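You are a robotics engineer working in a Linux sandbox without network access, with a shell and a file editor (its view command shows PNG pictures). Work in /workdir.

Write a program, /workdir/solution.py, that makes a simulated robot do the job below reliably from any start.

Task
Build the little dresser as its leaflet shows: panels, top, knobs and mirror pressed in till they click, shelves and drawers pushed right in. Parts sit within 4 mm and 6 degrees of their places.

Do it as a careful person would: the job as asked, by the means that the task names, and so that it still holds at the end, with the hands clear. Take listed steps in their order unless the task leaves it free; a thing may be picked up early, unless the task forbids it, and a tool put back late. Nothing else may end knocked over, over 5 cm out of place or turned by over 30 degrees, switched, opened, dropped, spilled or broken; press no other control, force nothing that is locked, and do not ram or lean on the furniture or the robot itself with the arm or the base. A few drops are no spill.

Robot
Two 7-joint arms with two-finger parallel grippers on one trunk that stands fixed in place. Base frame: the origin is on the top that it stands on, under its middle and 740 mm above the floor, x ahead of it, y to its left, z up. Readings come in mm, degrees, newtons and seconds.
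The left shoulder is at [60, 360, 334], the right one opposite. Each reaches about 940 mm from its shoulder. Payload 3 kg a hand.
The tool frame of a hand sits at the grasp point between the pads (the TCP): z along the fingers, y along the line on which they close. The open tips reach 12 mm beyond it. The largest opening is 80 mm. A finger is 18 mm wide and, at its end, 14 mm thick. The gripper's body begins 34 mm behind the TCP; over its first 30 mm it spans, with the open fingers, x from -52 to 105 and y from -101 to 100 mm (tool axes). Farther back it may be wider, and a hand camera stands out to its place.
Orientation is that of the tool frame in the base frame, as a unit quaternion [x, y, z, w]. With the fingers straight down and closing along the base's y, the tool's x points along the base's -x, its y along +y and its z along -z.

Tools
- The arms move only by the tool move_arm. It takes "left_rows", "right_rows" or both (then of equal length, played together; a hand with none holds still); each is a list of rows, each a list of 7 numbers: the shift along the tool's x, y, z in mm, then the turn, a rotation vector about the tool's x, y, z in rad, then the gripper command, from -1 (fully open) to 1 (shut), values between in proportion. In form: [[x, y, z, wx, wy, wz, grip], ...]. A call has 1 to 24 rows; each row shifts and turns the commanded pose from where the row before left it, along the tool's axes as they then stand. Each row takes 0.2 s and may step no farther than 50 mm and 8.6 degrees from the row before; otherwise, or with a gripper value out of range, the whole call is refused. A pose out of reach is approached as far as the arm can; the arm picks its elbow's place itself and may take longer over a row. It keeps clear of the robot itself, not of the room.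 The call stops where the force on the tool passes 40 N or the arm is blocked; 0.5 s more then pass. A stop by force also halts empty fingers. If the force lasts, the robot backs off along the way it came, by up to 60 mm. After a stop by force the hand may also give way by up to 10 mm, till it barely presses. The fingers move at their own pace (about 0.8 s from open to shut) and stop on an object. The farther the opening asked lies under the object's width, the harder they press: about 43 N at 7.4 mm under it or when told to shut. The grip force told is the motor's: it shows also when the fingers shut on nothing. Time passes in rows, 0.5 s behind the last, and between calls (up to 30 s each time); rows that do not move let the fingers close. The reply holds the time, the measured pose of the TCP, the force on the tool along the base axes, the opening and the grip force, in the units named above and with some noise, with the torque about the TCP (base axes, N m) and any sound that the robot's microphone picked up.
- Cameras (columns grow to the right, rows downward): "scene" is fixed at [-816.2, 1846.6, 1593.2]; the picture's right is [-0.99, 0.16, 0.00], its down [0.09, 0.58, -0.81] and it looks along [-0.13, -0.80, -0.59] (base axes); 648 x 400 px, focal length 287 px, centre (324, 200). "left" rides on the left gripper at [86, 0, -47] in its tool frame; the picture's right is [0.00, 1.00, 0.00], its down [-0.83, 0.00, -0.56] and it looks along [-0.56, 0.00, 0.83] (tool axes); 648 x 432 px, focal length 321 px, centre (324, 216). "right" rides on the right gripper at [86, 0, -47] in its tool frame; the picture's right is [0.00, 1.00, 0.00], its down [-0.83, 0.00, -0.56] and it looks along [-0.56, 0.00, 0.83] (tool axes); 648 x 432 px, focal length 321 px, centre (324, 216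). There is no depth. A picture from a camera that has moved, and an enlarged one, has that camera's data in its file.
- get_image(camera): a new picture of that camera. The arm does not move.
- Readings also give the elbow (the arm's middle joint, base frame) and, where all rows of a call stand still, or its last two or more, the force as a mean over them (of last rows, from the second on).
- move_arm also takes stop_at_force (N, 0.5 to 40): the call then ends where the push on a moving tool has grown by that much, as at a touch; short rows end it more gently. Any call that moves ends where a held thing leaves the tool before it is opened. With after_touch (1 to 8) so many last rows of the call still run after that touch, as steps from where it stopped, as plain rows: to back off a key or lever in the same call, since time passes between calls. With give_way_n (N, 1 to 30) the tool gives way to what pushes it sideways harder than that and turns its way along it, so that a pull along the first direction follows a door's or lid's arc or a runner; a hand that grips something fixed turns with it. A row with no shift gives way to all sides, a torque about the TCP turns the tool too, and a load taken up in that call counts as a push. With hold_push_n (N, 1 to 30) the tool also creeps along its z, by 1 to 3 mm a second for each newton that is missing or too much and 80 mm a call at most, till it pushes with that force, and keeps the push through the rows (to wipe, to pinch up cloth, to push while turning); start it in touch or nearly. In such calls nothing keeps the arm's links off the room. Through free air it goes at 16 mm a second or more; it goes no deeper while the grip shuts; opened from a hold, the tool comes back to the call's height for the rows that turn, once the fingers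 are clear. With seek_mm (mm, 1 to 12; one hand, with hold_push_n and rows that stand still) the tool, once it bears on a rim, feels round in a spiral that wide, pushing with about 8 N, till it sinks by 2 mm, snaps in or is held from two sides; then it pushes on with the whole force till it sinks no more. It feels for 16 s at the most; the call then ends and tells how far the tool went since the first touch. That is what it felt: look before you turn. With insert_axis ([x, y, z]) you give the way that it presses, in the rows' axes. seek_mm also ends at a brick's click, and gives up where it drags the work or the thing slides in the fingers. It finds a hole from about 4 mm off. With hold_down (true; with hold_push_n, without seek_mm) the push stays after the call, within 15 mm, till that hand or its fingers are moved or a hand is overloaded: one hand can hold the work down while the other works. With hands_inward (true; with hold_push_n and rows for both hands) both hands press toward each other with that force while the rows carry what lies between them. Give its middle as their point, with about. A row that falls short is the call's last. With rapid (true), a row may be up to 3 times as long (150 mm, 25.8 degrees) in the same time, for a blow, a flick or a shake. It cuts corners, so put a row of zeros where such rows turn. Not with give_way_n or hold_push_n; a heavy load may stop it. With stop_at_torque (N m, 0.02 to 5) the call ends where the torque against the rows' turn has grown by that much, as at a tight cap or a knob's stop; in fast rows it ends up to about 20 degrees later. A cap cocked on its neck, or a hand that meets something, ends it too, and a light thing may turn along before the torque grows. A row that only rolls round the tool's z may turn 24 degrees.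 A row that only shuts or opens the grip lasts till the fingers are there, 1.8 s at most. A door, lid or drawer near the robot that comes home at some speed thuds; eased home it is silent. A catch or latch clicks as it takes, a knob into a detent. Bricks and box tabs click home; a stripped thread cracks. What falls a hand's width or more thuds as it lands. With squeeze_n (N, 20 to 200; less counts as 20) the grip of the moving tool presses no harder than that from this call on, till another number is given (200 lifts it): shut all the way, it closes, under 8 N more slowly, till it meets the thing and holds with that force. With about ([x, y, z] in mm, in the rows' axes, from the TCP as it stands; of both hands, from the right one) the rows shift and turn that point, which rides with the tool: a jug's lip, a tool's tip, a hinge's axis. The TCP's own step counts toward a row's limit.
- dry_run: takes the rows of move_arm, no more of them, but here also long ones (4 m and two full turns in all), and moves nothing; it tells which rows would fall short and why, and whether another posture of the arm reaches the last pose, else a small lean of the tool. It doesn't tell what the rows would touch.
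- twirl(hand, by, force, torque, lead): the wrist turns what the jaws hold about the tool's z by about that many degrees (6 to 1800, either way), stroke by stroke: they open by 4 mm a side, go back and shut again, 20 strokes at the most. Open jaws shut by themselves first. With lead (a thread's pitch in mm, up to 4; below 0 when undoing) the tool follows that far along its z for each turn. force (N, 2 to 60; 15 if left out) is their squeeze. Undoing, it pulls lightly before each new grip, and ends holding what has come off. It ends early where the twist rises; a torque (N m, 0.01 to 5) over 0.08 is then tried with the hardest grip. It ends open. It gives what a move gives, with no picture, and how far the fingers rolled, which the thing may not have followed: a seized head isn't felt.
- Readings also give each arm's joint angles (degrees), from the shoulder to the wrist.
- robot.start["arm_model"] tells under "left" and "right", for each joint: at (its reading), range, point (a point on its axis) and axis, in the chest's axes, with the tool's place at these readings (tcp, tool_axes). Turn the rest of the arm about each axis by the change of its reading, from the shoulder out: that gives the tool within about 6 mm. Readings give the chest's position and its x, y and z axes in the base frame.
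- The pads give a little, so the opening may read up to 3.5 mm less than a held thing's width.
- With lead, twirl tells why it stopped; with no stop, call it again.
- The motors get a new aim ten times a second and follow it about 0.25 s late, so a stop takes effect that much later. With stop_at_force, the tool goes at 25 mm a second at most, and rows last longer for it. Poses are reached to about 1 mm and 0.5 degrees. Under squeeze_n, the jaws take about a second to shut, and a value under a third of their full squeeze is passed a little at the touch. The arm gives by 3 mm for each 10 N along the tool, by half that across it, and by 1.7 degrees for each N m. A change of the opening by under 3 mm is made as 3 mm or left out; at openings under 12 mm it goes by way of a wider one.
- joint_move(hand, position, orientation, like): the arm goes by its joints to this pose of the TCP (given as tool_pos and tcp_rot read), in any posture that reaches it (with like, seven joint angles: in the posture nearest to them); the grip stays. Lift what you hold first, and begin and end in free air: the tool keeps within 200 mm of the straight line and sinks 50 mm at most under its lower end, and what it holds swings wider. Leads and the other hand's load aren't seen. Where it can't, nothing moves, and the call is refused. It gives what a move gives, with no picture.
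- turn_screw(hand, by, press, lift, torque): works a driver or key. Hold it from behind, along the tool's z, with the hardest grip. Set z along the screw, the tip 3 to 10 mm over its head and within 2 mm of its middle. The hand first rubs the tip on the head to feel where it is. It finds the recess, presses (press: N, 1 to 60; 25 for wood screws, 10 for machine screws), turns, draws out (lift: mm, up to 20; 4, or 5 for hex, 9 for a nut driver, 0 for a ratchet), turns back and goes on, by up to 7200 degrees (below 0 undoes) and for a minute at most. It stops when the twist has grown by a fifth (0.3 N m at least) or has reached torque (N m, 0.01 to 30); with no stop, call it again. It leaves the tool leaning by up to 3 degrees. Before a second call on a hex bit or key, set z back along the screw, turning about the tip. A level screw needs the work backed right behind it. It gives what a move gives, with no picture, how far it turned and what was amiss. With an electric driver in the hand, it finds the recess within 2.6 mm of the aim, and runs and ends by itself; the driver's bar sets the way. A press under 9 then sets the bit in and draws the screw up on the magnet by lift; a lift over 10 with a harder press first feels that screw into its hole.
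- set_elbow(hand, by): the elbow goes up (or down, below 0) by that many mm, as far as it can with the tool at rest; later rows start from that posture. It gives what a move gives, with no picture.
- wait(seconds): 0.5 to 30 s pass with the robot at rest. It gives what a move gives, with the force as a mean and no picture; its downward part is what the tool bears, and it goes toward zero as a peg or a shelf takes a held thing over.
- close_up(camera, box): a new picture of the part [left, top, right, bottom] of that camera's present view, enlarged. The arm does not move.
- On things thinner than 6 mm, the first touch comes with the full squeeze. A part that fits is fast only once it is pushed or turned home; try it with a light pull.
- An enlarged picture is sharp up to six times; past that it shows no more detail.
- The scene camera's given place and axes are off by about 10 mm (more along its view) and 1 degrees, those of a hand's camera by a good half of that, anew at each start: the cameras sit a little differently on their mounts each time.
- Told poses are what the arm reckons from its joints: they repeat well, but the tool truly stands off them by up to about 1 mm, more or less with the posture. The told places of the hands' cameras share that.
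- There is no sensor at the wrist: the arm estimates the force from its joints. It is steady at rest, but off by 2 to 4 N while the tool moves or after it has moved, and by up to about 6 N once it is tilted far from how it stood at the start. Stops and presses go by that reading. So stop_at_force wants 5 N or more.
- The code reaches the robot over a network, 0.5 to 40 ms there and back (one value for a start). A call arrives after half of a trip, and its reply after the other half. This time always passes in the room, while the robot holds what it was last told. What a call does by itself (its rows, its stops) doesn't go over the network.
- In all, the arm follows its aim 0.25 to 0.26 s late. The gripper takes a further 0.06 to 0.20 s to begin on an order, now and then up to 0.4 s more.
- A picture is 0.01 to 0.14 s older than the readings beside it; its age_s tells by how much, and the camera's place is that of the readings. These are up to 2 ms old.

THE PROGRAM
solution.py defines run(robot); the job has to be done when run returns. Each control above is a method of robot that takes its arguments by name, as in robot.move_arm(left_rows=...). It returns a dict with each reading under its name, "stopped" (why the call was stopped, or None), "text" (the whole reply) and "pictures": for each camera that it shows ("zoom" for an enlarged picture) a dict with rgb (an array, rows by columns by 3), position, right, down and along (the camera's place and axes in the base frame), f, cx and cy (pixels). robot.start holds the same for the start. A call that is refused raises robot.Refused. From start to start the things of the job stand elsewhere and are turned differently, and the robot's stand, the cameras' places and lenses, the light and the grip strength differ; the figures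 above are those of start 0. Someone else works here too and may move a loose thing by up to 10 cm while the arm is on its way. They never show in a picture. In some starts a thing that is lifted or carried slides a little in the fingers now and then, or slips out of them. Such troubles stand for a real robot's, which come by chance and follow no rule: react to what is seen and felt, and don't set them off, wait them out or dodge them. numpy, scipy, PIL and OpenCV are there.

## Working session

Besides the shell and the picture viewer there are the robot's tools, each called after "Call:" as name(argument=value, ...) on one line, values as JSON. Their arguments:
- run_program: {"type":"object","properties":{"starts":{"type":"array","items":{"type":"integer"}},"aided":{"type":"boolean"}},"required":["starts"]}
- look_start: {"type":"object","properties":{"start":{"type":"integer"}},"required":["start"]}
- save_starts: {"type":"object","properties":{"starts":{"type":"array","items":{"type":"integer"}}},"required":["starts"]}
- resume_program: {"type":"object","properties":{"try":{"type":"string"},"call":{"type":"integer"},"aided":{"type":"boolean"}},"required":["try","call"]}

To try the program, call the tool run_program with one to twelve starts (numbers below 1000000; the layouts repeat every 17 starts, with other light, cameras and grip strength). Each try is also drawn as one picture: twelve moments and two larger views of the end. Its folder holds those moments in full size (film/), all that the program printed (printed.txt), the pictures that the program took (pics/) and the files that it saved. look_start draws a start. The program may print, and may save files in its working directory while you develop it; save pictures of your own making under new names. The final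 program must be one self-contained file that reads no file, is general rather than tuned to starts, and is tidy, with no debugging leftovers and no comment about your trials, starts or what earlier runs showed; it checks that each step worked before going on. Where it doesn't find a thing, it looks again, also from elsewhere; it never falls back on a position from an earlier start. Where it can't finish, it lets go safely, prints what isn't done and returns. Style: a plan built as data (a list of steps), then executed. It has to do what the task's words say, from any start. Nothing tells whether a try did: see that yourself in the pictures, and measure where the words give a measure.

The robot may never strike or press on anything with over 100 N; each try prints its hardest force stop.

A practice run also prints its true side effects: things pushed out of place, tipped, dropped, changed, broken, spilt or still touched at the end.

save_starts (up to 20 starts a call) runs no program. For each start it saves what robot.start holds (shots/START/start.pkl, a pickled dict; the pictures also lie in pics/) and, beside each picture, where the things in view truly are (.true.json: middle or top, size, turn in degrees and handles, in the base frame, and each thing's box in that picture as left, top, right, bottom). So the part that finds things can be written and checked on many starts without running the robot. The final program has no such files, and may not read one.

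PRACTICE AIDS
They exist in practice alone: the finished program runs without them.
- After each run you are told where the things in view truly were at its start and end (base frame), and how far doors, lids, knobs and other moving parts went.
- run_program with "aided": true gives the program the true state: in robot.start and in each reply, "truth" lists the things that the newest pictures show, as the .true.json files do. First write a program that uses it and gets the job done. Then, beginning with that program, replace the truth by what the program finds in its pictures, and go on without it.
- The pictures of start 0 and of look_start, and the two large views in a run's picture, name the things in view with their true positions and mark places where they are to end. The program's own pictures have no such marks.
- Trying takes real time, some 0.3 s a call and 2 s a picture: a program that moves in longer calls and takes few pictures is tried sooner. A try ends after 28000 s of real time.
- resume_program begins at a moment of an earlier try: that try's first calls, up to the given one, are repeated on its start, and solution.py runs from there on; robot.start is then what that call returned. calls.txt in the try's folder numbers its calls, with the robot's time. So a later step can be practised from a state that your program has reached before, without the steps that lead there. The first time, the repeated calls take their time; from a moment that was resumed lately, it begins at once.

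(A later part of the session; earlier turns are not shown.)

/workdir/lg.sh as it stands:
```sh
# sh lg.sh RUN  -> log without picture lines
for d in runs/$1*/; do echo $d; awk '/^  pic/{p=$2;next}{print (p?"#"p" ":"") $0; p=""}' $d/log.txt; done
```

```bash
cd /workdir && cat src/stock.py src/see.py
```

```text
# ---------------------------------------------------------------- what lies on the table

LYING_DRAWER, STANDING_DRAWER = turn("x", 90) @ shift(z=44.45), shift(0, -18.5, 88.9)
LYING_KNOB, KNOB_HOLES = shift(z=8) @ turn("x", 90) @ shift(z=-4), [shift(0, y, 18) for y in (-50, 0, 50)]
FLAT = turn("x", 90)
RESTS = {"plinth": [HERE, turn("x", -90)], "drawer": [FLAT, HERE, turn("x", -90)], "top": [HERE], "knob": [FLAT, DOWN],
         "back": [FLAT], "side": [FLAT], "shelf": [FLAT], "mirror": [FLAT], "knob block": [HERE], "panel block": [HERE]}
COLOURS = {"plinth": "blue pink white", "drawer": "white", "shelf": "pink", "mirror": "gold white", "knob block": "brown gold",
           "panel block": "brown pink blue gold"}
BLOCK_SLOTS = [("back", shift(0, 102.5, 19)), ("side", shift(0, 61.5, 19)), ("side", shift(0, 20.5, 19)),
               ("shelf", shift(0, -20.5, 5)), ("shelf", shift(0, -61.5, 5)), ("mirror", shift(0, -102.5, 19))]
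BOARD = [("blue", (2, 18), patch(span(68), span(54)))]
PATTERNS = {
    "leaflet": [("white brown blue pink gold", (0,), [(span(230), (-115, 0), -1), (span(210), (-97, 90), 1)]),
                ("white", (0,), [(span(210), (-112, -97), -1), (span(210), (-97, -75), 1)])],
    "plinth": BOARD, "top": BOARD,
    "drawer": [("white", (33,), patch(span(53), span(46), 20))],
    "knob block": [("brown", (3, 17), patch(span(20), span(72)))],
    "panel block": [("brown pink blue gold", (0, 19), patch(span(66), span(118)))]}


def steepest(views, T):
    """The view that shows a place best."""
    def merit(view):
        ring = apply(shift(*T[:2, 3]), [(x, y, 20) for x in (-60, 0, 60) for y in (-60, 0, 60)])
        seen = view.inside(view.project(ring)) & ~hidden(view.T[:3, 3], ring, view.blinds)
        return seen.mean() - 0.3 * np.linalg.norm((view.T - T)[:2, 3]) / view.T[2, 3]
    return max(views, key=merit)


def settled(shape, T, rest, turns, views, others=(), doubt=5.0, swing=3.0):
    """The best fit of a shape that rests on the table at about T, turned by any of turns."""
    fits = [Fit(shape, T @ turn("z", a) @ rest, [steepest(views, T)], (doubt, doubt, 0, 0, 0, swing), others, inv(rest)) for a in turns]
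    return max(fits, key=lambda fit: fit.score)


def resting(shape, attitude):
    """The pose of a shape that lies in this attitude on the table, centred on the origin, and the half sizes of its box."""
    corners = apply(attitude, shape.boxes.reshape(-1, 3))
    low, high = corners.min(0), corners.max(0)
    return shift(*-(low + high)[:2] / 2, -low[2]) @ attitude, (high - low) / 2


class Missing(Trouble):
    """A thing is not where it was. places: where else it may be."""

    def __init__(self, thing, *places):
        super().__init__(f"the {thing.name} is not where it was")
        self.thing, self.places = thing, places


SURVEY = {"left": [(330, 130), (470, 420), (360, 720)], "right": [(330, -130), (470, -400)]}
CALIBRATION = [(-100, 0, 0, 190), (0, 0, 0, 190), (100, 0, 0, 190), (50, -90, 90, 300), (-50, -90, -90, 300)]
SHAPES = {"plinth": PLINTH, "top": TOP, "back": BACK, "side": SIDE, "shelf": SHELF, "drawer": DRAWER, "knob": KNOB, "mirror": MIRROR,
          "leaflet": LEAFLET, "panel block": PANEL_BLOCK, "knob block": KNOB_BLOCK}


class Scout(Cell):
    """Finds the kit, and keeps what is known of it up to date."""

    def add(self, name, T, parent=None):
        self.room.things.append(Thing(name, SHAPES[name], T, parent))
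        return self.room.things[-1]

    def all(self, name):
        return [thing for thing in self.room.things if thing.name == name]

    def survey(self):
        """Looks the table over, calibrates the cameras and takes stock."""
        views = {hand: [] for hand in self.hands}
        for hand in self.hands:
            hand.glide(shift(z=max(0, 380 - hand.T[2, 3])) @ hand.T, stop_at_force=25)
        for aside in ((0, 0), (-70, 90), (50, -90)):
            self.room.things[2:] = [Thing("unknown", Shape().solid((100, 770), span(1500), (0, 200)).solid((360, 770), span(1500), (0, 270)), HERE)]
            for hand in self.hands:
                hand.other.park()
                views[hand] += [hand.look() for place in SURVEY[hand.name] if hand.overlook(*np.add(place, aside), 600)]
                hand.tint = table_tint(views[hand])
                for view in views[hand]:
                    view.tint = hand.tint
            if self.take_stock(sum(views.values(), [])):
                break
        else:
            raise Trouble("the kit is not all there")
        for hand in self.hands[::-1]:
            self.calibrate(hand)
            for view in views[hand]:
                view.remount(hand.mount)
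        self.take_stock(sum(views.values(), []))
        block = self.all("knob block")[0]
        self.find_again(block)
        for _ in KNOB_HOLES:
            self.add("knob", *self.find_knob(block.T[:2, 3] + (-40, 0)))
        for drawer in self.all("drawer"):
            self.face_drawer(drawer)

    def take_stock(self, views):
        """Replaces all that is known by what the views show. Tells whether that is the whole kit."""
        del self.room.things[2:]
        for score, T in Chart(views, (0, -1000), (800, 1400), 4.0).match(PATTERNS["leaflet"], range(-120, -59, 2), 4):
            if score > 0.55:
                fit = Fit(LEAFLET_FACE, T, views, (8, 8, 0, 0, 0, 1.5))
                self.add("leaflet", fit.T if fit.score > 0.45 else T)
        chart = Chart(views, (0, -700), (760, 1100), 3.0, self.room.bodies()[2:])
        places = lambda name, count, least: [T for score, T in chart.match(PATTERNS[name], range(0, 180, 5), count) if score > least]
        boards, drawers, knob_blocks = places("plinth", 2, 0.6), places("drawer", 3, 0.62), places("knob block", 1, 0.5)
        if len(boards) < 2 or len(drawers) < 3 or not knob_blocks:
            return False
        fits = [[settled(shape, T, HERE, (0, 180), views) for shape in (PLINTH, TOP)] for T in boards]
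        plinth, top = max([(fits[0][0], fits[1][1]), (fits[1][0], fits[0][1])], key=lambda pair: pair[0].score + pair[1].score)
        self.dresser = self.add("plinth", plinth.T)
        self.add("top", top.T)
        for T in drawers:
            self.add("drawer", settled(DRAWER, T, LYING_DRAWER, (0, 180), views).T)
        self.add("knob block", settled(KNOB_BLOCK, knob_blocks[0], HERE, (0,), views).T)
        block = self.add("panel block", HERE)
        for name, T in BLOCK_SLOTS:
            self.add(name, T, block)
        starts = [T @ shift(y=y) for T in places("panel block", 2, 0) for y in (-41, -20, 0, 20, 41)]
        fit = max((settled(self.room.whole(block), T, HERE, (0, 180), views, doubt=7) for T in starts), key=lambda fit: fit.score)
        block.put(fit.T)
        self.room.chart_clutter(views, [thing.T[:2, 3] for thing in self.room.things[2:] if thing.name != "leaflet"])
        return min(fit.score + 0.05, plinth.score, top.score) > 0.55

    def calibrate(self, hand):
        """Finds where the hand's camera truly sits, from views of one part from all round."""
        reach = lambda thing: abs(np.linalg.norm(thing.T[:2, 3] - hand.arm.points[0, :2]) - 470) + 150 * (thing.name == "drawer")
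        for thing in sorted(self.all("plinth") + self.all("top") + self.all("drawer"), key=reach):
            middle = shift(*self.room.corners(thing).mean(0)[:2])
            for yaw in range(0, 360, 30):
                poses = [middle @ turn("z", yaw + a) @ shift(x, y, z) @ DOWN for a, x, y, z in CALIBRATION]
                postures = hand.fits(poses, 80, margin=20) > 0 and hand.postures(poses)
                if postures:
                    break
            else:
                continue
            hand.enter(poses, postures)
            views = []
            for T in poses:
                hand.glide(T)
                views.append(hand.look(self.room.corners(thing), 25))
            starts = [middle @ turn("z", a) @ inv(middle) @ thing.T for a in (0, 180)]
            T = max(starts, key=lambda T: sum(Fit(thing.shape, T, [view], (10, 10, 10, 2, 2, 2)).score for view in views))
            for doubt in (10, 1.5, 0.6):
                fits = [Fit(thing.shape, T, [view], np.repeat([doubt, 0.2 * doubt], 3)) for view in views]
                hand.mount, T = calibrate([fit for fit in fits if fit.score > 0.5] or fits, T)
                for view in views:
                    view.remount(hand.mount)
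            if min(Fit(thing.shape, T, [view], np.repeat([0.3, 0.05], 3)).score for view in views) > 0.6:
                return
            hand.mount = HERE
        raise Trouble(f"the {hand.name} camera could not be calibrated")

    def overlook(self, place, height=430):
        """The hand, an empty one if possible, whose camera now looks down on a place."""
        for hand in sorted(self.hands, key=lambda hand: 1000 * bool(hand.held) + abs(np.linalg.norm(place - hand.arm.points[0, :2]) - 450)):
            if np.linalg.norm((hand.T @ hand.camera @ shift(z=height))[:3, 3] - (*place, 0)) < 30 or hand.overlook(*place, height):
                return hand
        raise Cramped("no camera gets there")

    def around(self, thing):
        """What may hide a thing."""
        return [(shape, T) for shape, T in self.room.bodies([thing])[2:] if apart(T, thing.T) < 350]

    def face_drawer(self, drawer):
        """Tells a drawer's front from its back, in an enlarged picture."""
        corners = self.room.corners(drawer)
        shown = lambda hand: hand.lens.inside(hand.lens.project(corners, hand.T @ hand.camera), (20, 20)).all() and hand.T[2, 3] < 450 \
            and hand.lens.project(corners, hand.T @ hand.camera)[:, 1].max() < 290
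        hand = next(filter(shown, self.hands), None) or self.overlook(corners.mean(0)[:2])
        drawer.put(settled(DRAWER, level(drawer.T @ inv(LYING_DRAWER)), LYING_DRAWER, (0, 90, 180, 270), [hand.look(corners)], self.around(drawer)).T)

    def sweep(self, *places):
        """Hands that look down, one after the other, on these places and then all round the first."""
        ring = [places[0] + aside for aside in ((30, -110), (-60, 110), (30, 220), (-120, -60), (-60, -240))]
        for place in [*places, *ring]:
            try:
                yield self.overlook(np.clip(place, (170, -450), (520, 850))), place
            except Cramped:
                continue

    def find_knob(self, *places, but=None):
        """A knob that is not among those known, but for one: its pose, and the block if it stands in that."""
        block, known = self.all("knob block")[0], [knob for knob in self.all("knob") if knob is not but]
        others = self.room.bodies([but] if but else [])[2:]
        for hand, place in self.sweep(*places):
            view = hand.look(np.array([(*place, 0)]), 190)
            hiding = [(thing.shape, thing.T) for thing in self.all("leaflet") + self.all("mirror") + known]
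            size = 16 * view.f / view.T[2, 3]
            gold = cv2.GaussianBlur((colours(view)["gold"] * ~silhouettes(view, hiding + view.blinds, 3)).astype(np.float32), (0, 0), 0.35 * size)
            peaks = np.argwhere((gold == ndimage.maximum_filter(gold, int(1.6 * size))) & (gold > 0.12))
            peaks = [k[::-1] for k in sorted(peaks, key=lambda k: -gold[tuple(k)])[:8]]
            for pixel in sorted(peaks, key=lambda pixel: np.linalg.norm(view.meets(pixel, 8)[:2] - places[0])):
                holes = [hole for hole in KNOB_HOLES if np.linalg.norm(view.project(apply(block.T @ hole, (0, 0, 8))) - pixel) < 0.6 * size]
                point = view.meets(pixel, 25 if holes else 8)
                fit = self.knob_at(point, hand.look(point[None], 22), others, *[block.T @ hole for hole in holes])
                log("knob?", point, len(holes), fit.score, fit.T[2, :3])
                if fit.score > 0.42 and all(apart(fit.T, knob.T) > 10 for knob in known):
                    return (inv(block.T) @ fit.T, block) if holes else (fit.T, None)
        raise Trouble("a knob is nowhere to be seen")

    def knob_at(self, point, view, others, hole=None):
        """The best fit of a knob in a hole of its block, or at a point on the table."""
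        if hole is not None:
            return Fit(KNOB, hole, [view], (2, 2, 0, 0, 0, 0), others)
        lying = settled(KNOB, shift(*point[:2]), LYING_KNOB, range(0, 360, 30), [view], others, 2.5, 12)
        upturned = settled(KNOB, shift(*point[:2]), shift(z=14) @ DOWN, [0], [view], others, 2.5, 0)
        return upturned if upturned.score > lying.score + 0.1 else lying

    def measure(self, thing, views, doubt=3.0):
        """Corrects the place of a thing that rests on the table, with all that is fitted to it."""
        before, pivot = thing.T, inv(thing.T) @ shift(*self.room.corners(thing).mean(0))
        for doubt in (doubt, 9):
            spread = (doubt, doubt, 0.3, 0.1, 0.1, (3 if thing.name == "knob" else 0.6) * doubt)
            fit = Fit(self.room.whole(thing), before, views, spread, self.around(thing), pivot)
            log("measure", thing.name, fit.score, fit.offset * fit.spread)
            if fit.score > (0.42 if thing.name == "knob" else 0.5):
                thing.put(fit.T)
                if apart(before @ pivot, fit.T @ pivot) > 9:
                    raise Trouble(f"the {thing.name} has shifted")
                return
        raise Missing(thing)

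    def adjust(self, part, view, spread):
        """Corrects how a part sits in its block or in the dresser. Tells whether it is there."""
        fit = Fit(part.shape, part.T, [view], spread, self.around(part))
        log("adjust", part.name, fit.score, fit.offset * fit.spread)
        if fit.score > 0.42:
            part.put(fit.T, part.parent)
        return fit.score > 0.42

    def find_again(self, thing, *places):
        """Looks from above for a thing that has been moved or dropped, where it was last and at these places."""
        places = [self.room.corners(thing).mean(0)[:2], *places]
        if thing.name == "knob":
            thing.local, thing.parent = self.find_knob(*places, but=thing)
            return
        shape, others = self.room.whole(thing), self.room.bodies([thing])[2:]
        for hand, place in self.sweep(*places):
            view, fits = hand.look(), []
            chart = Chart([view], place - 260, place + 260, 3.0, others)
            for rest, half in (resting(shape, attitude) for attitude in RESTS[thing.name]):
                for height in {min(2 * half[2], 19), 2 * half[2]}:
                    pattern = (COLOURS.get(thing.name, "blue"), (height,), patch(span(half[0]), span(half[1])))
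                    fits += [(settled(shape, T, rest, range(0, 360, 90), [view], others, 7), rest)
                             for score, T in chart.match([pattern], range(0, 180, 5), 2) if score > 0.3]
            for fit, rest in sorted(fits, key=lambda pair: -pair[0].score)[:2]:
                close = hand.look(apply(fit.T, shape.boxes.reshape(-1, 3)))
                fit = settled(shape, level(fit.T @ inv(rest)), rest, range(0, 360, 90), [close], others)
                log("again", thing.name, fit.score, untwist(fit.T))
                if fit.score > 0.55:
                    return thing.put(fit.T)
        raise Trouble(f"the {thing.name} is nowhere to be seen")


# ---------------------------------------------------------------- finding things by their colour

def chroma(rgb):
    """Logarithms of red over green, of blue over green, and of green."""
    r, g, b = np.moveaxis(np.log(cv2.GaussianBlur(np.asarray(rgb, np.float32), (0, 0), 0.7) + 4), -1, 0)
    return np.dstack([r - g, b - g, g])


def table_tint(views):
    """The chroma of the table's wood, which fills most of these views."""
    c = np.vstack([chroma(view.rgb)[::4, ::4].reshape(-1, 3) for view in views])
    c = c[(c[:, 0] - c[:, 1] > 0.25) & (c[:, 1] < -0.1) & (c[:, 2] > 3.8)]
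    return np.median(c, 0)


def colours(view):
    """How much each pixel is of each colour (0 to 1), judged against the table's wood."""
    red, blue, light = np.moveaxis(chroma(view.rgb) - view.tint, -1, 0)
    warm = red + 0.5 * blue
    over = lambda value, level, soft: np.clip(0.5 + (value - level) / soft, 0, 1).astype(np.float32)
    pale, cold = over(blue - 0.1 * light, 0.12, 0.06), over(blue - warm, 0.42, 0.1)
    return {"wood": over(-np.abs(warm), -0.05, 0.03) * (1 - pale) * over(blue, -0.17, 0.06),
            "brown": over(warm, 0.055, 0.04) * over(-warm, -0.24, 0.1) * over(-blue, -0.24, 0.08) * over(blue, -0.2, 0.1),
            "white": pale * (1 - cold) * over(-np.abs(warm + 0.01), -0.07, 0.04) * over(light, -0.7, 0.3),
            "blue": cold,
            "pink": over(warm, 0.24, 0.1) * over(blue, 0.15, 0.1),
            "gold": over(-blue, 0.16, 0.1) * over(-warm, -0.08, 0.06)}


def silhouettes(view, bodies, border):
    """The pixels that the bodies cover, with a border (mm) round them."""
    mask = np.zeros(view.rgb.shape[:2], np.uint8)
    for shape, T in bodies:
        for box in shape.boxes:
            corners = view.project(apply(T, list(itertools.product(*(box + [[-border], [border]]).T))))
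            cv2.fillConvexPoly(mask, cv2.convexHull(corners.clip(-9000, 9000).astype(np.int32)), 1)
    return mask > 0


class Chart:
    """The table from above, in square cells, as several views show it. The bodies known pass for bare table."""

    def __init__(self, views, low, high, cell, known=()):
        self.views, self.cell = views, cell
        self.x, self.y = np.meshgrid(*[np.arange(a, b, cell) for a, b in zip(low, high)], indexing="ij")
        self.steep = np.array([(1 + ((self.x - x) ** 2 + (self.y - y) ** 2) / z ** 2) ** -6 for x, y, z in (v.T[:3, 3] for v in views)])
        self.colours = [colours(view) for view in views]
        for view, shares in zip(views, self.colours):
            explained, blind = silhouettes(view, known, 4), silhouettes(view, view.blinds, 3)
            for name, share in shares.items():
                share[explained], share[blind] = 0.7 * (name == "wood"), np.nan

    def layer(self, names, z):
        """For each view, how much the cells at height z show of these colours; not a number where it does not see them."""
        layers = []
        for view, shares in zip(self.views, self.colours):
            pixels = view.project(np.dstack([self.x, self.y, np.full(self.x.shape, z)])).astype(np.float32)
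            share = sum(shares[name] for name in names.split()).clip(0, 1)
            layers.append(cv2.remap(share, pixels, None, cv2.INTER_LINEAR, borderValue=float("nan")))
        return np.array(layers)

    def vote(self, layers):
        """The mean of the views, the steep ones counting most; a half where none sees."""
        weights = np.where(np.isnan(layers), 0, self.steep)
        return ((weights * np.nan_to_num(layers)).sum(0) + 0.001) / (weights.sum(0) + 0.002)

    def footprints(self, names, heights):
        """From 1 where the column over a cell has these colours to -1 where it has not."""
        return 2 * np.min([self.vote(self.layer(names, z)) for z in heights], 0).astype(np.float32) - 1

    def match(self, patterns, yaws, count):
        """The best places (score, pose) for patterns: each colours, heights, and rectangles (x span, y span, sign) drawn in order."""
        patterns = [(self.footprints(names, heights), boxes) for names, heights, boxes in patterns]
        reach = int(max(np.hypot(np.abs(x).max(), np.abs(y).max()) for _, boxes in patterns for x, y, _ in boxes) / self.cell) + 1
        u, v = self.cell * np.mgrid[-reach:reach + 1, -reach:reach + 1]
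        best, turned = np.full(self.x.shape, -1.0), np.zeros(self.x.shape)
        for yaw in yaws:
            c, s = np.cos(np.radians(yaw)), np.sin(np.radians(yaw))
            score = 0
            for chart, boxes in patterns:
                kernel = np.zeros(u.shape, np.float32)
                for (x0, x1), (y0, y1), weight in boxes:
                    kernel[(c * u + s * v >= x0) & (c * u + s * v < x1) & (c * v - s * u >= y0) & (c * v - s * u < y1)] = weight
                for part in (kernel > 0, kernel < 0):
                    kernel[part] /= np.abs(kernel[part]).sum()
                score = score + cv2.filter2D(chart, -1, kernel / np.abs(kernel).sum(), borderType=cv2.BORDER_CONSTANT) / len(patterns)
            turned[score > best] = yaw
            best = np.maximum(best, score)
        peaks = np.argwhere(best == ndimage.maximum_filter(best, reach + 1))
        peaks = sorted(map(tuple, peaks), key=lambda k: -best[k])[:count]
        return [(best[k], shift(self.x[k], self.y[k]) @ turn("z", turned[k])) for k in peaks]


def patch(x, y, rim=12.0):
    """The pattern of a rectangle with something else round it."""
    return [((x[0] - rim, x[1] + rim), (y[0] - rim, y[1] + rim), -1), (x, y, 1)]
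```

```bash
cd /workdir && cat src/edge.py src/kin.py
```

```text
def hidden(eye, points, things):
    """Which points lie behind a box of things, a list of (shape, pose), as seen from eye."""
    out = np.zeros(len(points), bool)
    for shape, T in things:
        e = apply(inv(T), eye)
        d = (apply(inv(T), points) - e)[:, None] + 1e-9
        t0, t1 = (shape.boxes[:, 0] + 0.12 - e) / d, (shape.boxes[:, 1] - 0.12 - e) / d
        near, far = np.minimum(t0, t1).max(2), np.maximum(t0, t1).min(2)
        out |= ((near < far) & (near < 1) & (far > 0)).any(1)
    return out


def told_pose(picture):
    return pose(picture["position"], Rot.from_matrix(np.array([picture[k] for k in ("right", "down", "along")]).T).as_matrix())


class View:
    """One picture. told is its camera's pose by the arm's readings, and mount the true pose in that frame."""

    def __init__(self, picture, told, mount=np.eye(4), blinds=(), tint=None):
        self.told, self.T = told, told @ mount
        self.f, self.centre = picture["f"], np.array([picture["cx"], picture["cy"]]) - 0.5
        self.rgb, self.blinds, self.tint = np.asarray(picture["rgb"]), list(blinds), tint
        self.size = np.array(self.rgb.shape[1::-1])
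        self.tone = cv2.GaussianBlur(np.log(self.rgb.astype(np.float32) + 25), (0, 0), 0.8)

    def remount(self, mount):
        self.T = self.told @ mount

    def project(self, points, T=None):
        p = apply(inv(self.T if T is None else T), points)
        return self.centre + self.f * p[..., :2] / np.maximum(p[..., 2:], 1)

    def meets(self, pixel, z):
        """The point at height z that a pixel shows."""
        ray = self.T[:3, :3] @ np.r_[(pixel - self.centre) / self.f, 1]
        return self.T[:3, 3] + ray * (z - self.T[2, 3]) / ray[2]

    def inside(self, pixels, border=3):
        return ((pixels > border) & (pixels < self.size - 1 - np.array(border))).all(-1)

    def edges(self, pixels, normals, reach):
        """Edge strength (0 to 1) at the peaks across each point, in half pixels, and the peaks' offsets."""
        steps = np.arange(-2 * reach - 3, 2 * reach + 4) / 2
        across = pixels[:, None] + steps[:, None] * normals[:, None]
        tangent = (normals[:, ::-1] * (1, -1))[:, None]
        tone = sum(cv2.remap(self.tone, (across + s * tangent).astype(np.float32), None, cv2.INTER_LINEAR,
                             borderMode=cv2.BORDER_REPLICATE) for s in (-3, -1.5, 0, 1.5, 3)) / 5
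        g = np.linalg.norm(tone[:, 4:] - tone[:, :-4], axis=2)
        before, here, after = g[:, :-2], g[:, 1:-1], g[:, 2:]
        strength = np.where((here > before) & (here >= after), here ** 2 / (here ** 2 + 0.07 ** 2), 0)
        return strength, steps[3:-3] + np.clip(0.25 * (before - after) / np.minimum(before - 2 * here + after, -1e-9), -0.25, 0.25)


def outline(shape, T, view, others, pivot=np.eye(4)):
    """The edge points of a shape that a view shows: indices, pixels, normals, and pixels per unit of twist."""
    eye = view.T[:3, 3]
    facing = turn("z", np.degrees(np.arctan2(*apply(inv(T), eye)[1::-1]))) if shape.round else HERE
    points = apply(facing, shape.points)
    world = apply(T, points)
    pixels = view.project(world)
    along = view.project(world + 0.1 * shape.tangents @ (T @ facing)[:3, :3].T) - pixels
    seen = np.flatnonzero(view.inside(pixels) & (np.linalg.norm(along, axis=1) > 0.02 * view.f / np.linalg.norm(world - eye, axis=1)))
    seen = seen[~hidden(eye, world[seen], [(shape, T @ facing), *others, *view.blinds])]
    normals = unit(along[seen])[:, ::-1] * (-1, 1)
    moved = [view.project(apply(T @ pivot @ twist(0.01 * e) @ inv(pivot), points[seen])) - pixels[seen] for e in np.eye(6)]
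    return seen, pixels[seen], normals, 100 * (np.array(moved) * normals).sum(2).T


class Fit:
    """The pose near T at which a shape's edges lie on those of the views.

    spread gives the doubt about T along and about the axes of pivot, a frame on the shape (mm, degrees; 0 is certain).
    score is the share of the visible edges that were found, and weight the same but less where those are few."""

    def __init__(self, shape, T, views, spread, others=(), pivot=np.eye(4)):
        self.shape, self.T, self.views, self.others, self.pivot = shape, T, views, list(others), pivot
        self.spread = np.array(spread, float)
        self.score, self.weight, self.matches = 0.0, 0.0, []
        self.offset = np.zeros(6)
        if self.search():
            for width in (2.5, 1.5, 1.0, 0.7):
                self.refine(width)

    def advance(self, step):
        self.offset = self.offset + step
        self.T = self.T @ self.pivot @ twist(step * self.spread) @ inv(self.pivot)

    def search(self):
        """Cross-entropy search for the twist that brings most edge points onto edges."""
        lines = [(view, *outline(self.shape, self.T, view, self.others, self.pivot)[1:]) for view in self.views]
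        lines = [line for line in lines if len(line[1])]
        if sum(len(line[1]) for line in lines) < 12:
            return False
        J = np.vstack([line[3] for line in lines]) * self.spread
        reach = int(np.clip(2.5 * np.percentile(np.linalg.norm(J, axis=1), 90), 4, 90))
        peaks = np.vstack([view.edges(pixels, normals, reach)[0] for view, pixels, normals, _ in lines]).astype(np.float32)
        rng = np.random.default_rng(0)
        tries, step = rng.normal(size=(3000, 6)), 0.5
        for _ in range(7):
            blur = max(0.7, 0.12 * step * reach)
            field = np.max([np.roll(peaks, k, 1) * np.exp(-k * k / 8 / blur ** 2) for k in range(-int(4 * blur), int(4 * blur) + 1)], 0)
            column = np.clip(np.rint(2 * (tries @ J.T + reach)).astype(int), 0, 4 * reach)
            gain = field[np.arange(len(J)), column].mean(1) - 0.004 * (tries ** 2 * (self.spread > 0)).sum(1)
            best = tries[np.argsort(-gain)[:25]]
            tries = np.vstack([best, np.repeat(best, 30, 0) + step * rng.normal(size=(750, 6)) * rng.uniform(0, 1, (750, 6))])
            step *= 0.6
        self.advance(best[0])
        return True

    def refine(self, width):
        """A robust least squares step to the nearest edges."""
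        self.matches, rows = [], []
        for view in self.views:
            seen, pixels, normals, J = outline(self.shape, self.T, view, self.others, self.pivot)
            if len(seen):
                strength, at = view.edges(pixels, normals, 5)
                merit = strength * np.exp(-0.5 * (at / (1.5 * width)) ** 2)
                k = np.arange(len(seen)), merit.argmax(1)
                self.matches.append((view, self.shape.points[seen], pixels + at[k][:, None] * normals, normals, merit[k]))
                rows.append(np.c_[J * self.spread, at[k], merit[k]])
        if not rows:
            return
        rows = np.vstack(rows)
        J, gap, merit, step = rows[:, :6], rows[:, 6], rows[:, 7], np.zeros(6)
        for _ in range(4):
            w = 0.5 * merit / (1 + ((gap - J @ step) / width) ** 2)
            H = J.T @ (J * w[:, None]) + np.eye(6)
            step = np.linalg.solve(H, J.T @ (w * gap) - self.offset)
        self.advance(step)
        self.score, self.weight = merit.mean(), merit.sum() / (len(merit) + 15)


def calibrate(fits, T):
    """From fits of one part that rests on the table at about T: the true pose of the camera in its told frame, and of the part."""
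    matches = [m for fit in fits for m in fit.matches]
    moved = lambda x: shift(*T[:3, 3]) @ twist(x) @ shift(*-T[:3, 3]) @ T

    def misfit(x):
        gaps = [((view.project(apply(moved(x[6:12]), points), view.told @ twist(x[:6]) @ twist(wobble)) - pixels) * normals).sum(1) * merit
                for wobble, (view, points, pixels, normals, merit) in zip(x[12:].reshape(-1, 6), matches)]
        gaps = np.concatenate(gaps)
        return np.r_[gaps / (1 + gaps ** 2) ** 0.25, x / prior]

    prior = np.r_[[10] * 3, [1] * 3, 50, 50, 0.3, 0.05, 0.05, 20, np.tile([0.3] * 3 + [0.05] * 3, len(matches))]
    x = least_squares(misfit, np.zeros(len(prior)), x_scale=prior).x
    return twist(x[:6]), moved(x[6:12])


# ---------------------------------------------------------------- arms, and the room round them

class Arm:
    """Kinematics of one arm, from the screw axes that the robot tells."""

    def __init__(self, model, chest_pos, chest_axes):
        A, o = np.array(chest_axes, float).T, np.array(chest_pos, float)
        self.at = np.radians(model["at"])
        self.lo, self.hi = np.radians(model["range"]).T
        self.points = np.array(model["point"]) @ A.T + o
        self.axes = unit(np.array(model["axis"]) @ A.T)
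        self.home = pose(A @ model["tcp"] + o, Rot.from_matrix(A @ np.array(model["tool_axes"]).T).as_matrix())
        self.K = np.array([np.cross(np.eye(3), a) for a in self.axes])
        self.KK = self.K @ self.K
        self.forearm = np.sign(self.axes[4] @ (self.points[4] - self.points[3]))
        x, y, z = self.points[0]
        self.column = np.array([[x - 30, y, 30, 105]] + [[x, y, h, 70] for h in np.linspace(120, z - 50, 4)])

    def chain(self, q):
        """For postures q (n, 7): the tool poses, and the points and axes of the joints."""
        n = len(q)
        R, t = np.tile(np.eye(3), (n, 1, 1)), np.zeros((n, 3))
        points, axes = np.empty((n, 7, 3)), np.empty((n, 7, 3))
        s, c = np.sin(q - self.at), 1 - np.cos(q - self.at)
        for j in range(7):
            points[:, j], axes[:, j] = R @ self.points[j] + t, R @ self.axes[j]
            R = R @ (np.eye(3) + s[:, j, None, None] * self.K[j] + c[:, j, None, None] * self.KK[j])
            t = points[:, j] - R @ self.points[j]
        T = np.tile(np.eye(4), (n, 1, 1))
        T[:, :3, :3], T[:, :3, 3] = R @ self.home[:3, :3], R @ self.home[:3, 3] + t
        return T, points, axes

    def solve(self, goal, q, steps=30, centre=0.0):
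        """Damped least squares from the postures q to the poses goal; centre pulls off the joint limits."""
        q = np.array(q, float)
        mid, half = (self.hi + self.lo) / 2, (self.hi - self.lo) / 2
        for i in range(steps + 1):
            T, points, axes = self.chain(q)
            turn = Rot.from_matrix(goal[..., :3, :3] @ T[:, :3, :3].transpose(0, 2, 1)).as_rotvec()
            err = np.hstack([(goal[..., :3, 3] - T[:, :3, 3]) / 300, turn])
            size = np.linalg.norm(err, axis=1, keepdims=True)
            if i == steps or (not centre and size.max() < 1e-3):
                return q, size[:, 0] < 4e-3
            J = np.concatenate([np.cross(axes, T[:, None, :3, 3] - points) / 300, axes], 2)
            inverse = np.linalg.solve(J.transpose(0, 2, 1) @ J + (1e-3 + 0.02 * size[..., None]) * np.eye(6), J.transpose(0, 2, 1))
            dq = (err[:, None] @ inverse)[:, 0]
            if centre and i < steps - 5:
                pull = -centre * ((q - mid) / half) ** 7
                dq += pull - (pull[:, None] @ J @ inverse)[:, 0]
            dq /= np.maximum(1, np.abs(dq).max(1, keepdims=True) / 0.5)
            q = np.clip(q + dq, self.lo, self.hi)

    def slack(self, q):
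        """Degrees left to the nearest joint limit."""
        return np.degrees(np.minimum(q - self.lo, self.hi - q).min(-1))

    def links(self, q):
        """The tool poses, and balls (x, y, z, radius) round the upper arm, the forearm and the wrist."""
        T, p, a = self.chain(q)
        shoulder, elbow, wrist, fore = p[:, 0], p[:, 3], p[:, 4], self.forearm * a[:, 4]
        tool = lambda back: T[:, :3, 3] - back * T[:, :3, 2]
        upper = [(shoulder + k * a[:, 1], 68) for k in (-60, 60)] + [(shoulder + k * (p[:, 2] - shoulder), 65) for k in (0.35, 0.6, 0.85)]
        lower = [(elbow + k * a[:, 3], 66) for k in (-55, 55)] + [(wrist - 280 * fore, 64), (wrist - 200 * fore, 64)]
        lower += [(wrist - k * fore + side * a[:, 5], 40) for k in (140, 75) for side in (-72, 72)]
        end = [(wrist + k * a[:, 5], 54) for k in (-72, 0, 72)] + [((wrist + tool(207)) / 2, 52), (tool(190), 50), (tool(240), 50)]
        return T, *(np.stack([np.c_[c, np.full(len(c), r)] for c, r in balls], 1) for balls in (upper, lower, end))


def finger_balls(opening):
    """Balls (x, y, z, radius) round the two fingers, in the tool's frame."""
    one = [(x, y, z, 3.5) for x in (-6.5, -2, 2, 6.5) for y in (3, 7, 11.5) for z in (9.5, 5, 0, -5) if abs(x) > 3 or y > 10 or z > 9]
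    one += [(x, y, z, 6) for x in (-5, 5) for y, z in ((12, -10), (15, -16), (19, -23), (21, -30), (7, -29))]
    return np.array([(x, sign * (y + opening / 2), z, r) for x, y, z, r in one for sign in (-1, 1)])


HAND_BALLS = np.array(
    [(x, y, -43, 12) for x in (-11, 11) for y in np.linspace(-92, 92, 15)]
    + [(0, y, z, r) for y in np.linspace(-78, 78, 7) for z, r in ((-62, 28), (-86, 30))]
    + [(-42, y, z, 14) for y in (-14, 0, 14) for z in (-49, -66)]
    + [(x, y, z, 13) for x, z in ((93, -53), (100, -63), (84, -58), (90, -70)) for y in (-5, 5)]
    + [(x, 0, -60 - 0.42 * (90 - x), 11) for x in (45, 58, 71)]
    + [(0, 0, -125, 49), (0, 0, -155, 49), (44, 44, -118, 32), (44, -44, -118, 32), (0, 75, -110, 28), (0, -75, -110, 28)])


ROUGH_BALLS = np.array([(0, y, -8, 22) for y in (-40, -14, 14, 40)] + [(0, y, -64, 38) for y in (-74, -25, 25, 74)]
                       + [(-38, 0, -58, 27), (90, 0, -61, 24), (55, 0, -75, 22), (0, 0, -135, 52), (20, 50, -118, 48), (20, -50, -118, 48)])
MAST = np.array([(-90, 0, z, 45) for z in range(40, 850, 60)] + [(-90, 0, 880, 90)])


def placed(Ts, balls):
    return np.concatenate([carried(Ts, balls[:, :3]), np.tile(balls[:, 3:], (len(Ts), 1, 1))], 2)


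def ball_gap(a, b):
    """For each set of balls in a, the least distance to the balls b."""
    d = np.linalg.norm(a[..., :, None, :3] - b[..., None, :, :3], axis=-1) - a[..., :, None, 3] - b[..., None, :, 3]
    return d.min((-1, -2), initial=np.inf)


class Thing:
    """Something on the table. With a parent (another thing, or a hand) it rides along with that."""

    def __init__(self, name, shape, T=None, parent=None):
        self.name, self.shape, self.local, self.parent = name, shape, T, parent
        self.fitted = False

    @property
    def T(self):
        return self.local if self.parent is None else self.parent.T @ self.local

    @property
    def root(self):
        return self.parent.root if isinstance(self.parent, Thing) else self

    def rides_on(self, other):
        return other is self or other is self.parent or isinstance(self.parent, Thing) and self.parent.rides_on(other)

    def put(self, T, parent=None):
        self.local, self.parent = T if parent is None else inv(parent.T) @ T, parent


class Room:
    """What the arms have to keep clear of: the table, known things, and a distance field of unknown clutter."""

    CORNER, CELL, CELLS = np.array([0.0, -750, 0]), 5.0, (156, 400, 40)

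    def __init__(self):
        self.things = [Thing("wall", Shape().solid((770, 900), span(2000), (0, 2000)), np.eye(4)),
                       Thing("side wall", Shape().solid(span(2000), (-200, 0), (0, 2000)), shift(y=-610))]
        self.clutter, self.remote, self.tall = np.full(self.CELLS, 200.0), np.zeros(self.CELLS[:2]), True

    def chart_clutter(self, views, kit):
        """Notes how far from the kit's places all lies that is neither bare table nor a known thing. Specks among the kit are sheen."""
        chart = Chart(views, self.CORNER[:2], (self.CORNER + self.CELL * np.array(self.CELLS))[:2], self.CELL, self.bodies()[2:])
        covered = ndimage.binary_opening(np.maximum(chart.footprints("wood", (0,)), chart.footprints("wood", (10,))) < 0.1, np.ones((2, 2)))
        remote = np.min([np.hypot(chart.x - x, chart.y - y) for x, y in kit], 0)
        bulky = ndimage.binary_dilation(ndimage.binary_opening(covered, np.ones((9, 9))), iterations=7)
        self.remote = remote * (covered & (bulky | (remote > 135)))
        self.assume(True)

    def assume(self, tall):
        """Takes the clutter to be the taller the farther it is from the kit; near the kit either tall or low."""
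        self.tall = tall
        height = np.clip(0.42 * self.remote - 40 * (not tall), 70 if tall else 33, 180) * (self.remote > 0)
        self.clutter = ndimage.distance_transform_edt(height[..., None] <= self.CELL * np.arange(self.CELLS[2]), self.CELL) - self.CELL

    def bodies(self, skip=()):
        """(shape, pose) of all things that do not ride on one of skip."""
        return [(t.shape, t.T) for t in self.things if not any(t.rides_on(s) for s in skip)]

    def riders(self, base):
        """(shape, pose in the frame of base) of all that rides on base, a thing or a hand."""
        back = inv(base.T)
        return [(t.shape, back @ t.T) for t in self.things if t.rides_on(base)]

    def corners(self, base):
        """The corners of the box round a thing and what is fitted to it."""
        boxes = self.whole(base).boxes
        return apply(base.T, list(itertools.product(*zip(boxes[:, 0].min(0), boxes[:, 1].max(0)))))

    def whole(self, base):
        """One shape of a thing and all that is fitted to it."""
        shape = Shape(base.shape.round)
        for part, T in self.riders(base):
            shape.add(part, T)
        return shape

    def ground(self, skip):
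        """A function that tells, for points on the table, how far they lie from what stands on it."""
        x, y = np.meshgrid(*[self.CORNER[k] + self.CELL * np.arange(self.CELLS[k]) for k in (0, 1)], indexing="ij")
        spare = self.gap(np.stack([x, y, 0 * x + 8, 0 * x], -1).reshape(-1, 1, 4), self.bodies(skip), lift=50).reshape(x.shape)
        return lambda points: ndimage.map_coordinates(spare, np.moveaxis((points - self.CORNER)[..., :2] / self.CELL, -1, 0), order=1, cval=-1)

    def gap(self, balls, bodies, floor=True, lift=0.0):
        """For each set of balls (n, m, 4), the least distance to the bodies, the clutter and the table (taken lift lower)."""
        centres, radii = balls[..., :3], balls[..., 3]
        least = np.full(radii.shape, 45.0)
        if floor:
            cell = np.rint((centres - self.CORNER) / self.CELL).astype(int)
            kept = np.clip(cell, 0, np.array(self.CELLS) - 1)
            beyond = self.CELL * np.linalg.norm(cell - kept, axis=-1)
            least = np.minimum(least, np.minimum(centres[..., 2] + lift, np.hypot(self.clutter[tuple(np.moveaxis(kept, -1, 0))], beyond)) - radii)
        for shape, T in bodies:
            local = (centres - T[:3, 3]) @ T[:3, :3]
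            outside = np.maximum(shape.boxes[:, 0].min(0) - local, local - shape.boxes[:, 1].max(0)).max(-1) - radii
            near = outside < least
            if near.any():
                d = np.maximum(shape.boxes[:, 0] - local[near][:, None], local[near][:, None] - shape.boxes[:, 1])
                d = np.linalg.norm(np.maximum(d, 0), axis=2) + np.minimum(d.max(2), 0)
                least[near] = np.minimum(least[near], d.min(1) - radii[near])
        return least.min(-1, initial=45.0)
```

```bash
cd /workdir && cat mk.sh sm.sh st.sh rs.sh; ls runs | tail -20; for d in runs/037_* runs/038_*; do echo "== $d"; grep -n -B4 -A1 LOST $d/log.txt | cut -c1-170; done
```

```text
cat src/head.py src/kit.py src/kin.py src/edge.py src/see.py src/hand.py src/stock.py $(ls src/job.py 2>/dev/null) x0.py e1.py > solution.py; python3 -c "import ast;ast.parse(open(\"solution.py\").read())"
# sh sm.sh RUN -> short summary of each try
for d in runs/$1*/; do echo "$(basename $d): $(awk '/^done/{k=$2;ok=$3;c=$5} END{print "step",k,ok,c}' $d/log.txt)"; awk '/^  pic/{p=$2} /^==/{s=$2} /^TROUBLE|^LOST|pop|thud|crack|^seek/{l=substr($0,1,110); if(l!=last) print "   ",s,"#"p,l; last=l}' $d/log.txt | head -${2:-14}; done
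# sh st.sh RUN STEP [width] -> log of one step
sh lg.sh $1 | sed -n "/^== $2 /,/^done $2 /p" | sed 's/stopped in row \([0-9]*\) (\([lr]\)[a-z]* hand): the force on the tool changed.*row.s lin[e]*/row\1\2/; s/; the commanded pose is now the measured one//' | cut -c1-${3:-170}
# sh rs.sh RUN STEP LAST -> writes cfg.json, prints call number
d=$(ls -d /workdir/runs/$1*/ | head -1)
python3 - "$d" $2 $3 <<'P'
import sys,json,pickle
d,k,last=sys.argv[1],int(sys.argv[2]),int(sys.argv[3])
st=pickle.load(open(d+f'state{k}.pkl','rb')); json.dump(dict(step=k,last=last,state=d+f'state{k}.pkl'),open('/workdir/cfg.json','w'))
L=[l.split() for l in open(d+'calls.txt') if l.strip() and l.split()[0].isdigit()]
print(d.split('/')[-2],st['clock'],[l for l in L if abs(float(l[1])-st['clock'])<0.06])
P
sh mk.sh
031_start8
032_start8
033_start8
034_start8
035_start8
036_start8
037_start0
037_start8
038_start18
038_start19
038_start20
038_start21
038_start22
038_start23
038_start24
038_start26
038_start27
038_start28
038_start29
038_start30
== runs/037_start0
== runs/037_start8
59-in block 0.77 [-0.3 0.0 -0.1 0.0 0.1 -0.0]
60-grip side left 4.70 [0.3 -0.7 0.0 -0.3 0.3 0.0]
61-  STOP 143.40 stopped in row 4 (left hand): the held thing left the tool; the commanded pose is now the measured one None [2.5 -23.2 0.6 150.0 0.1 53.5 18.0] [454.4 33
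62-TROUBLE the left hand did not get where it should
63:LOST side 0.00 ['heard: snap']
64-TROUBLE the side is not where it was
== runs/038_start18
== runs/038_start19
103-measure top 0.77 [-2.8 -0.6 -0.3 0.0 0.0 -0.6]
104-grip top right 45.90 [-0.1 -0.4 0.2 0.0 -0.1 -0.0]
105-  STOP 246.30 stopped in row 2 (right hand): the held thing left the tool; the commanded pose is now the measured one None [48.4 42.6 25.8 97.0 -24.0 45.9 96.0] [279.
106-TROUBLE the right hand did not get where it should
107:LOST top 7.40 ['heard: snap', 'heard: snap']
108-TROUBLE the top is not where it was
== runs/038_start20
== runs/038_start21
== runs/038_start22
== runs/038_start23
== runs/038_start24
251-measure drawer 0.79 [-0.1 -0.2 0.1 0.0 0.0 0.0]
252-grip drawer left 2.50 [0.4 -0.0 -0.1 -0.1 0.0 -0.1]
253-  STOP 709.10 stopped in row 1 (left hand): the held thing left the tool; the commanded pose is now the measured one 12 [78.5 41.9 -13.4 109.1 -97.4 58.9 -28.7] [451.
254-TROUBLE the left hand did not get where it should
255:LOST drawer 0.00 ['heard: snap', 'heard: snap']
256-TROUBLE the drawer is not where it was
== runs/038_start26
100-measure top 0.90 [-1.4 1.1 0.3 0.0 0.0 -0.2]
101-grip top right 46.00 [-0.1 -0.3 -0.3 -0.3 -0.0 0.0]
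102-  STOP 274.60 stopped (right hand): the held thing left the tool; the commanded pose is now the measured one None
103-TROUBLE the right arm was stopped on its way
104:LOST top 0.00 ['heard: snap', 'heard: snap']
105-TROUBLE the top is not where it was
== runs/038_start27
133-measure plinth 0.90 [-0.1 0.8 0.3 0.1 0.0 0.4]
134-grip plinth right 45.80 [-0.1 -0.0 -0.9 0.4 -0.0 -0.1]
135-  STOP 348.90 stopped in row 11 (right hand): the held thing left the tool; the commanded pose is now the measured one 22 [47.5 8.3 8.5 134.1 16.1 42.7 -121.5] [318.9
136-TROUBLE the right hand did not get where it should
137:LOST plinth 17.90 ['heard: snap', 'heard: snap']
138-TROUBLE the plinth is not where it was
== runs/038_start28
== runs/038_start29
== runs/038_start30
```

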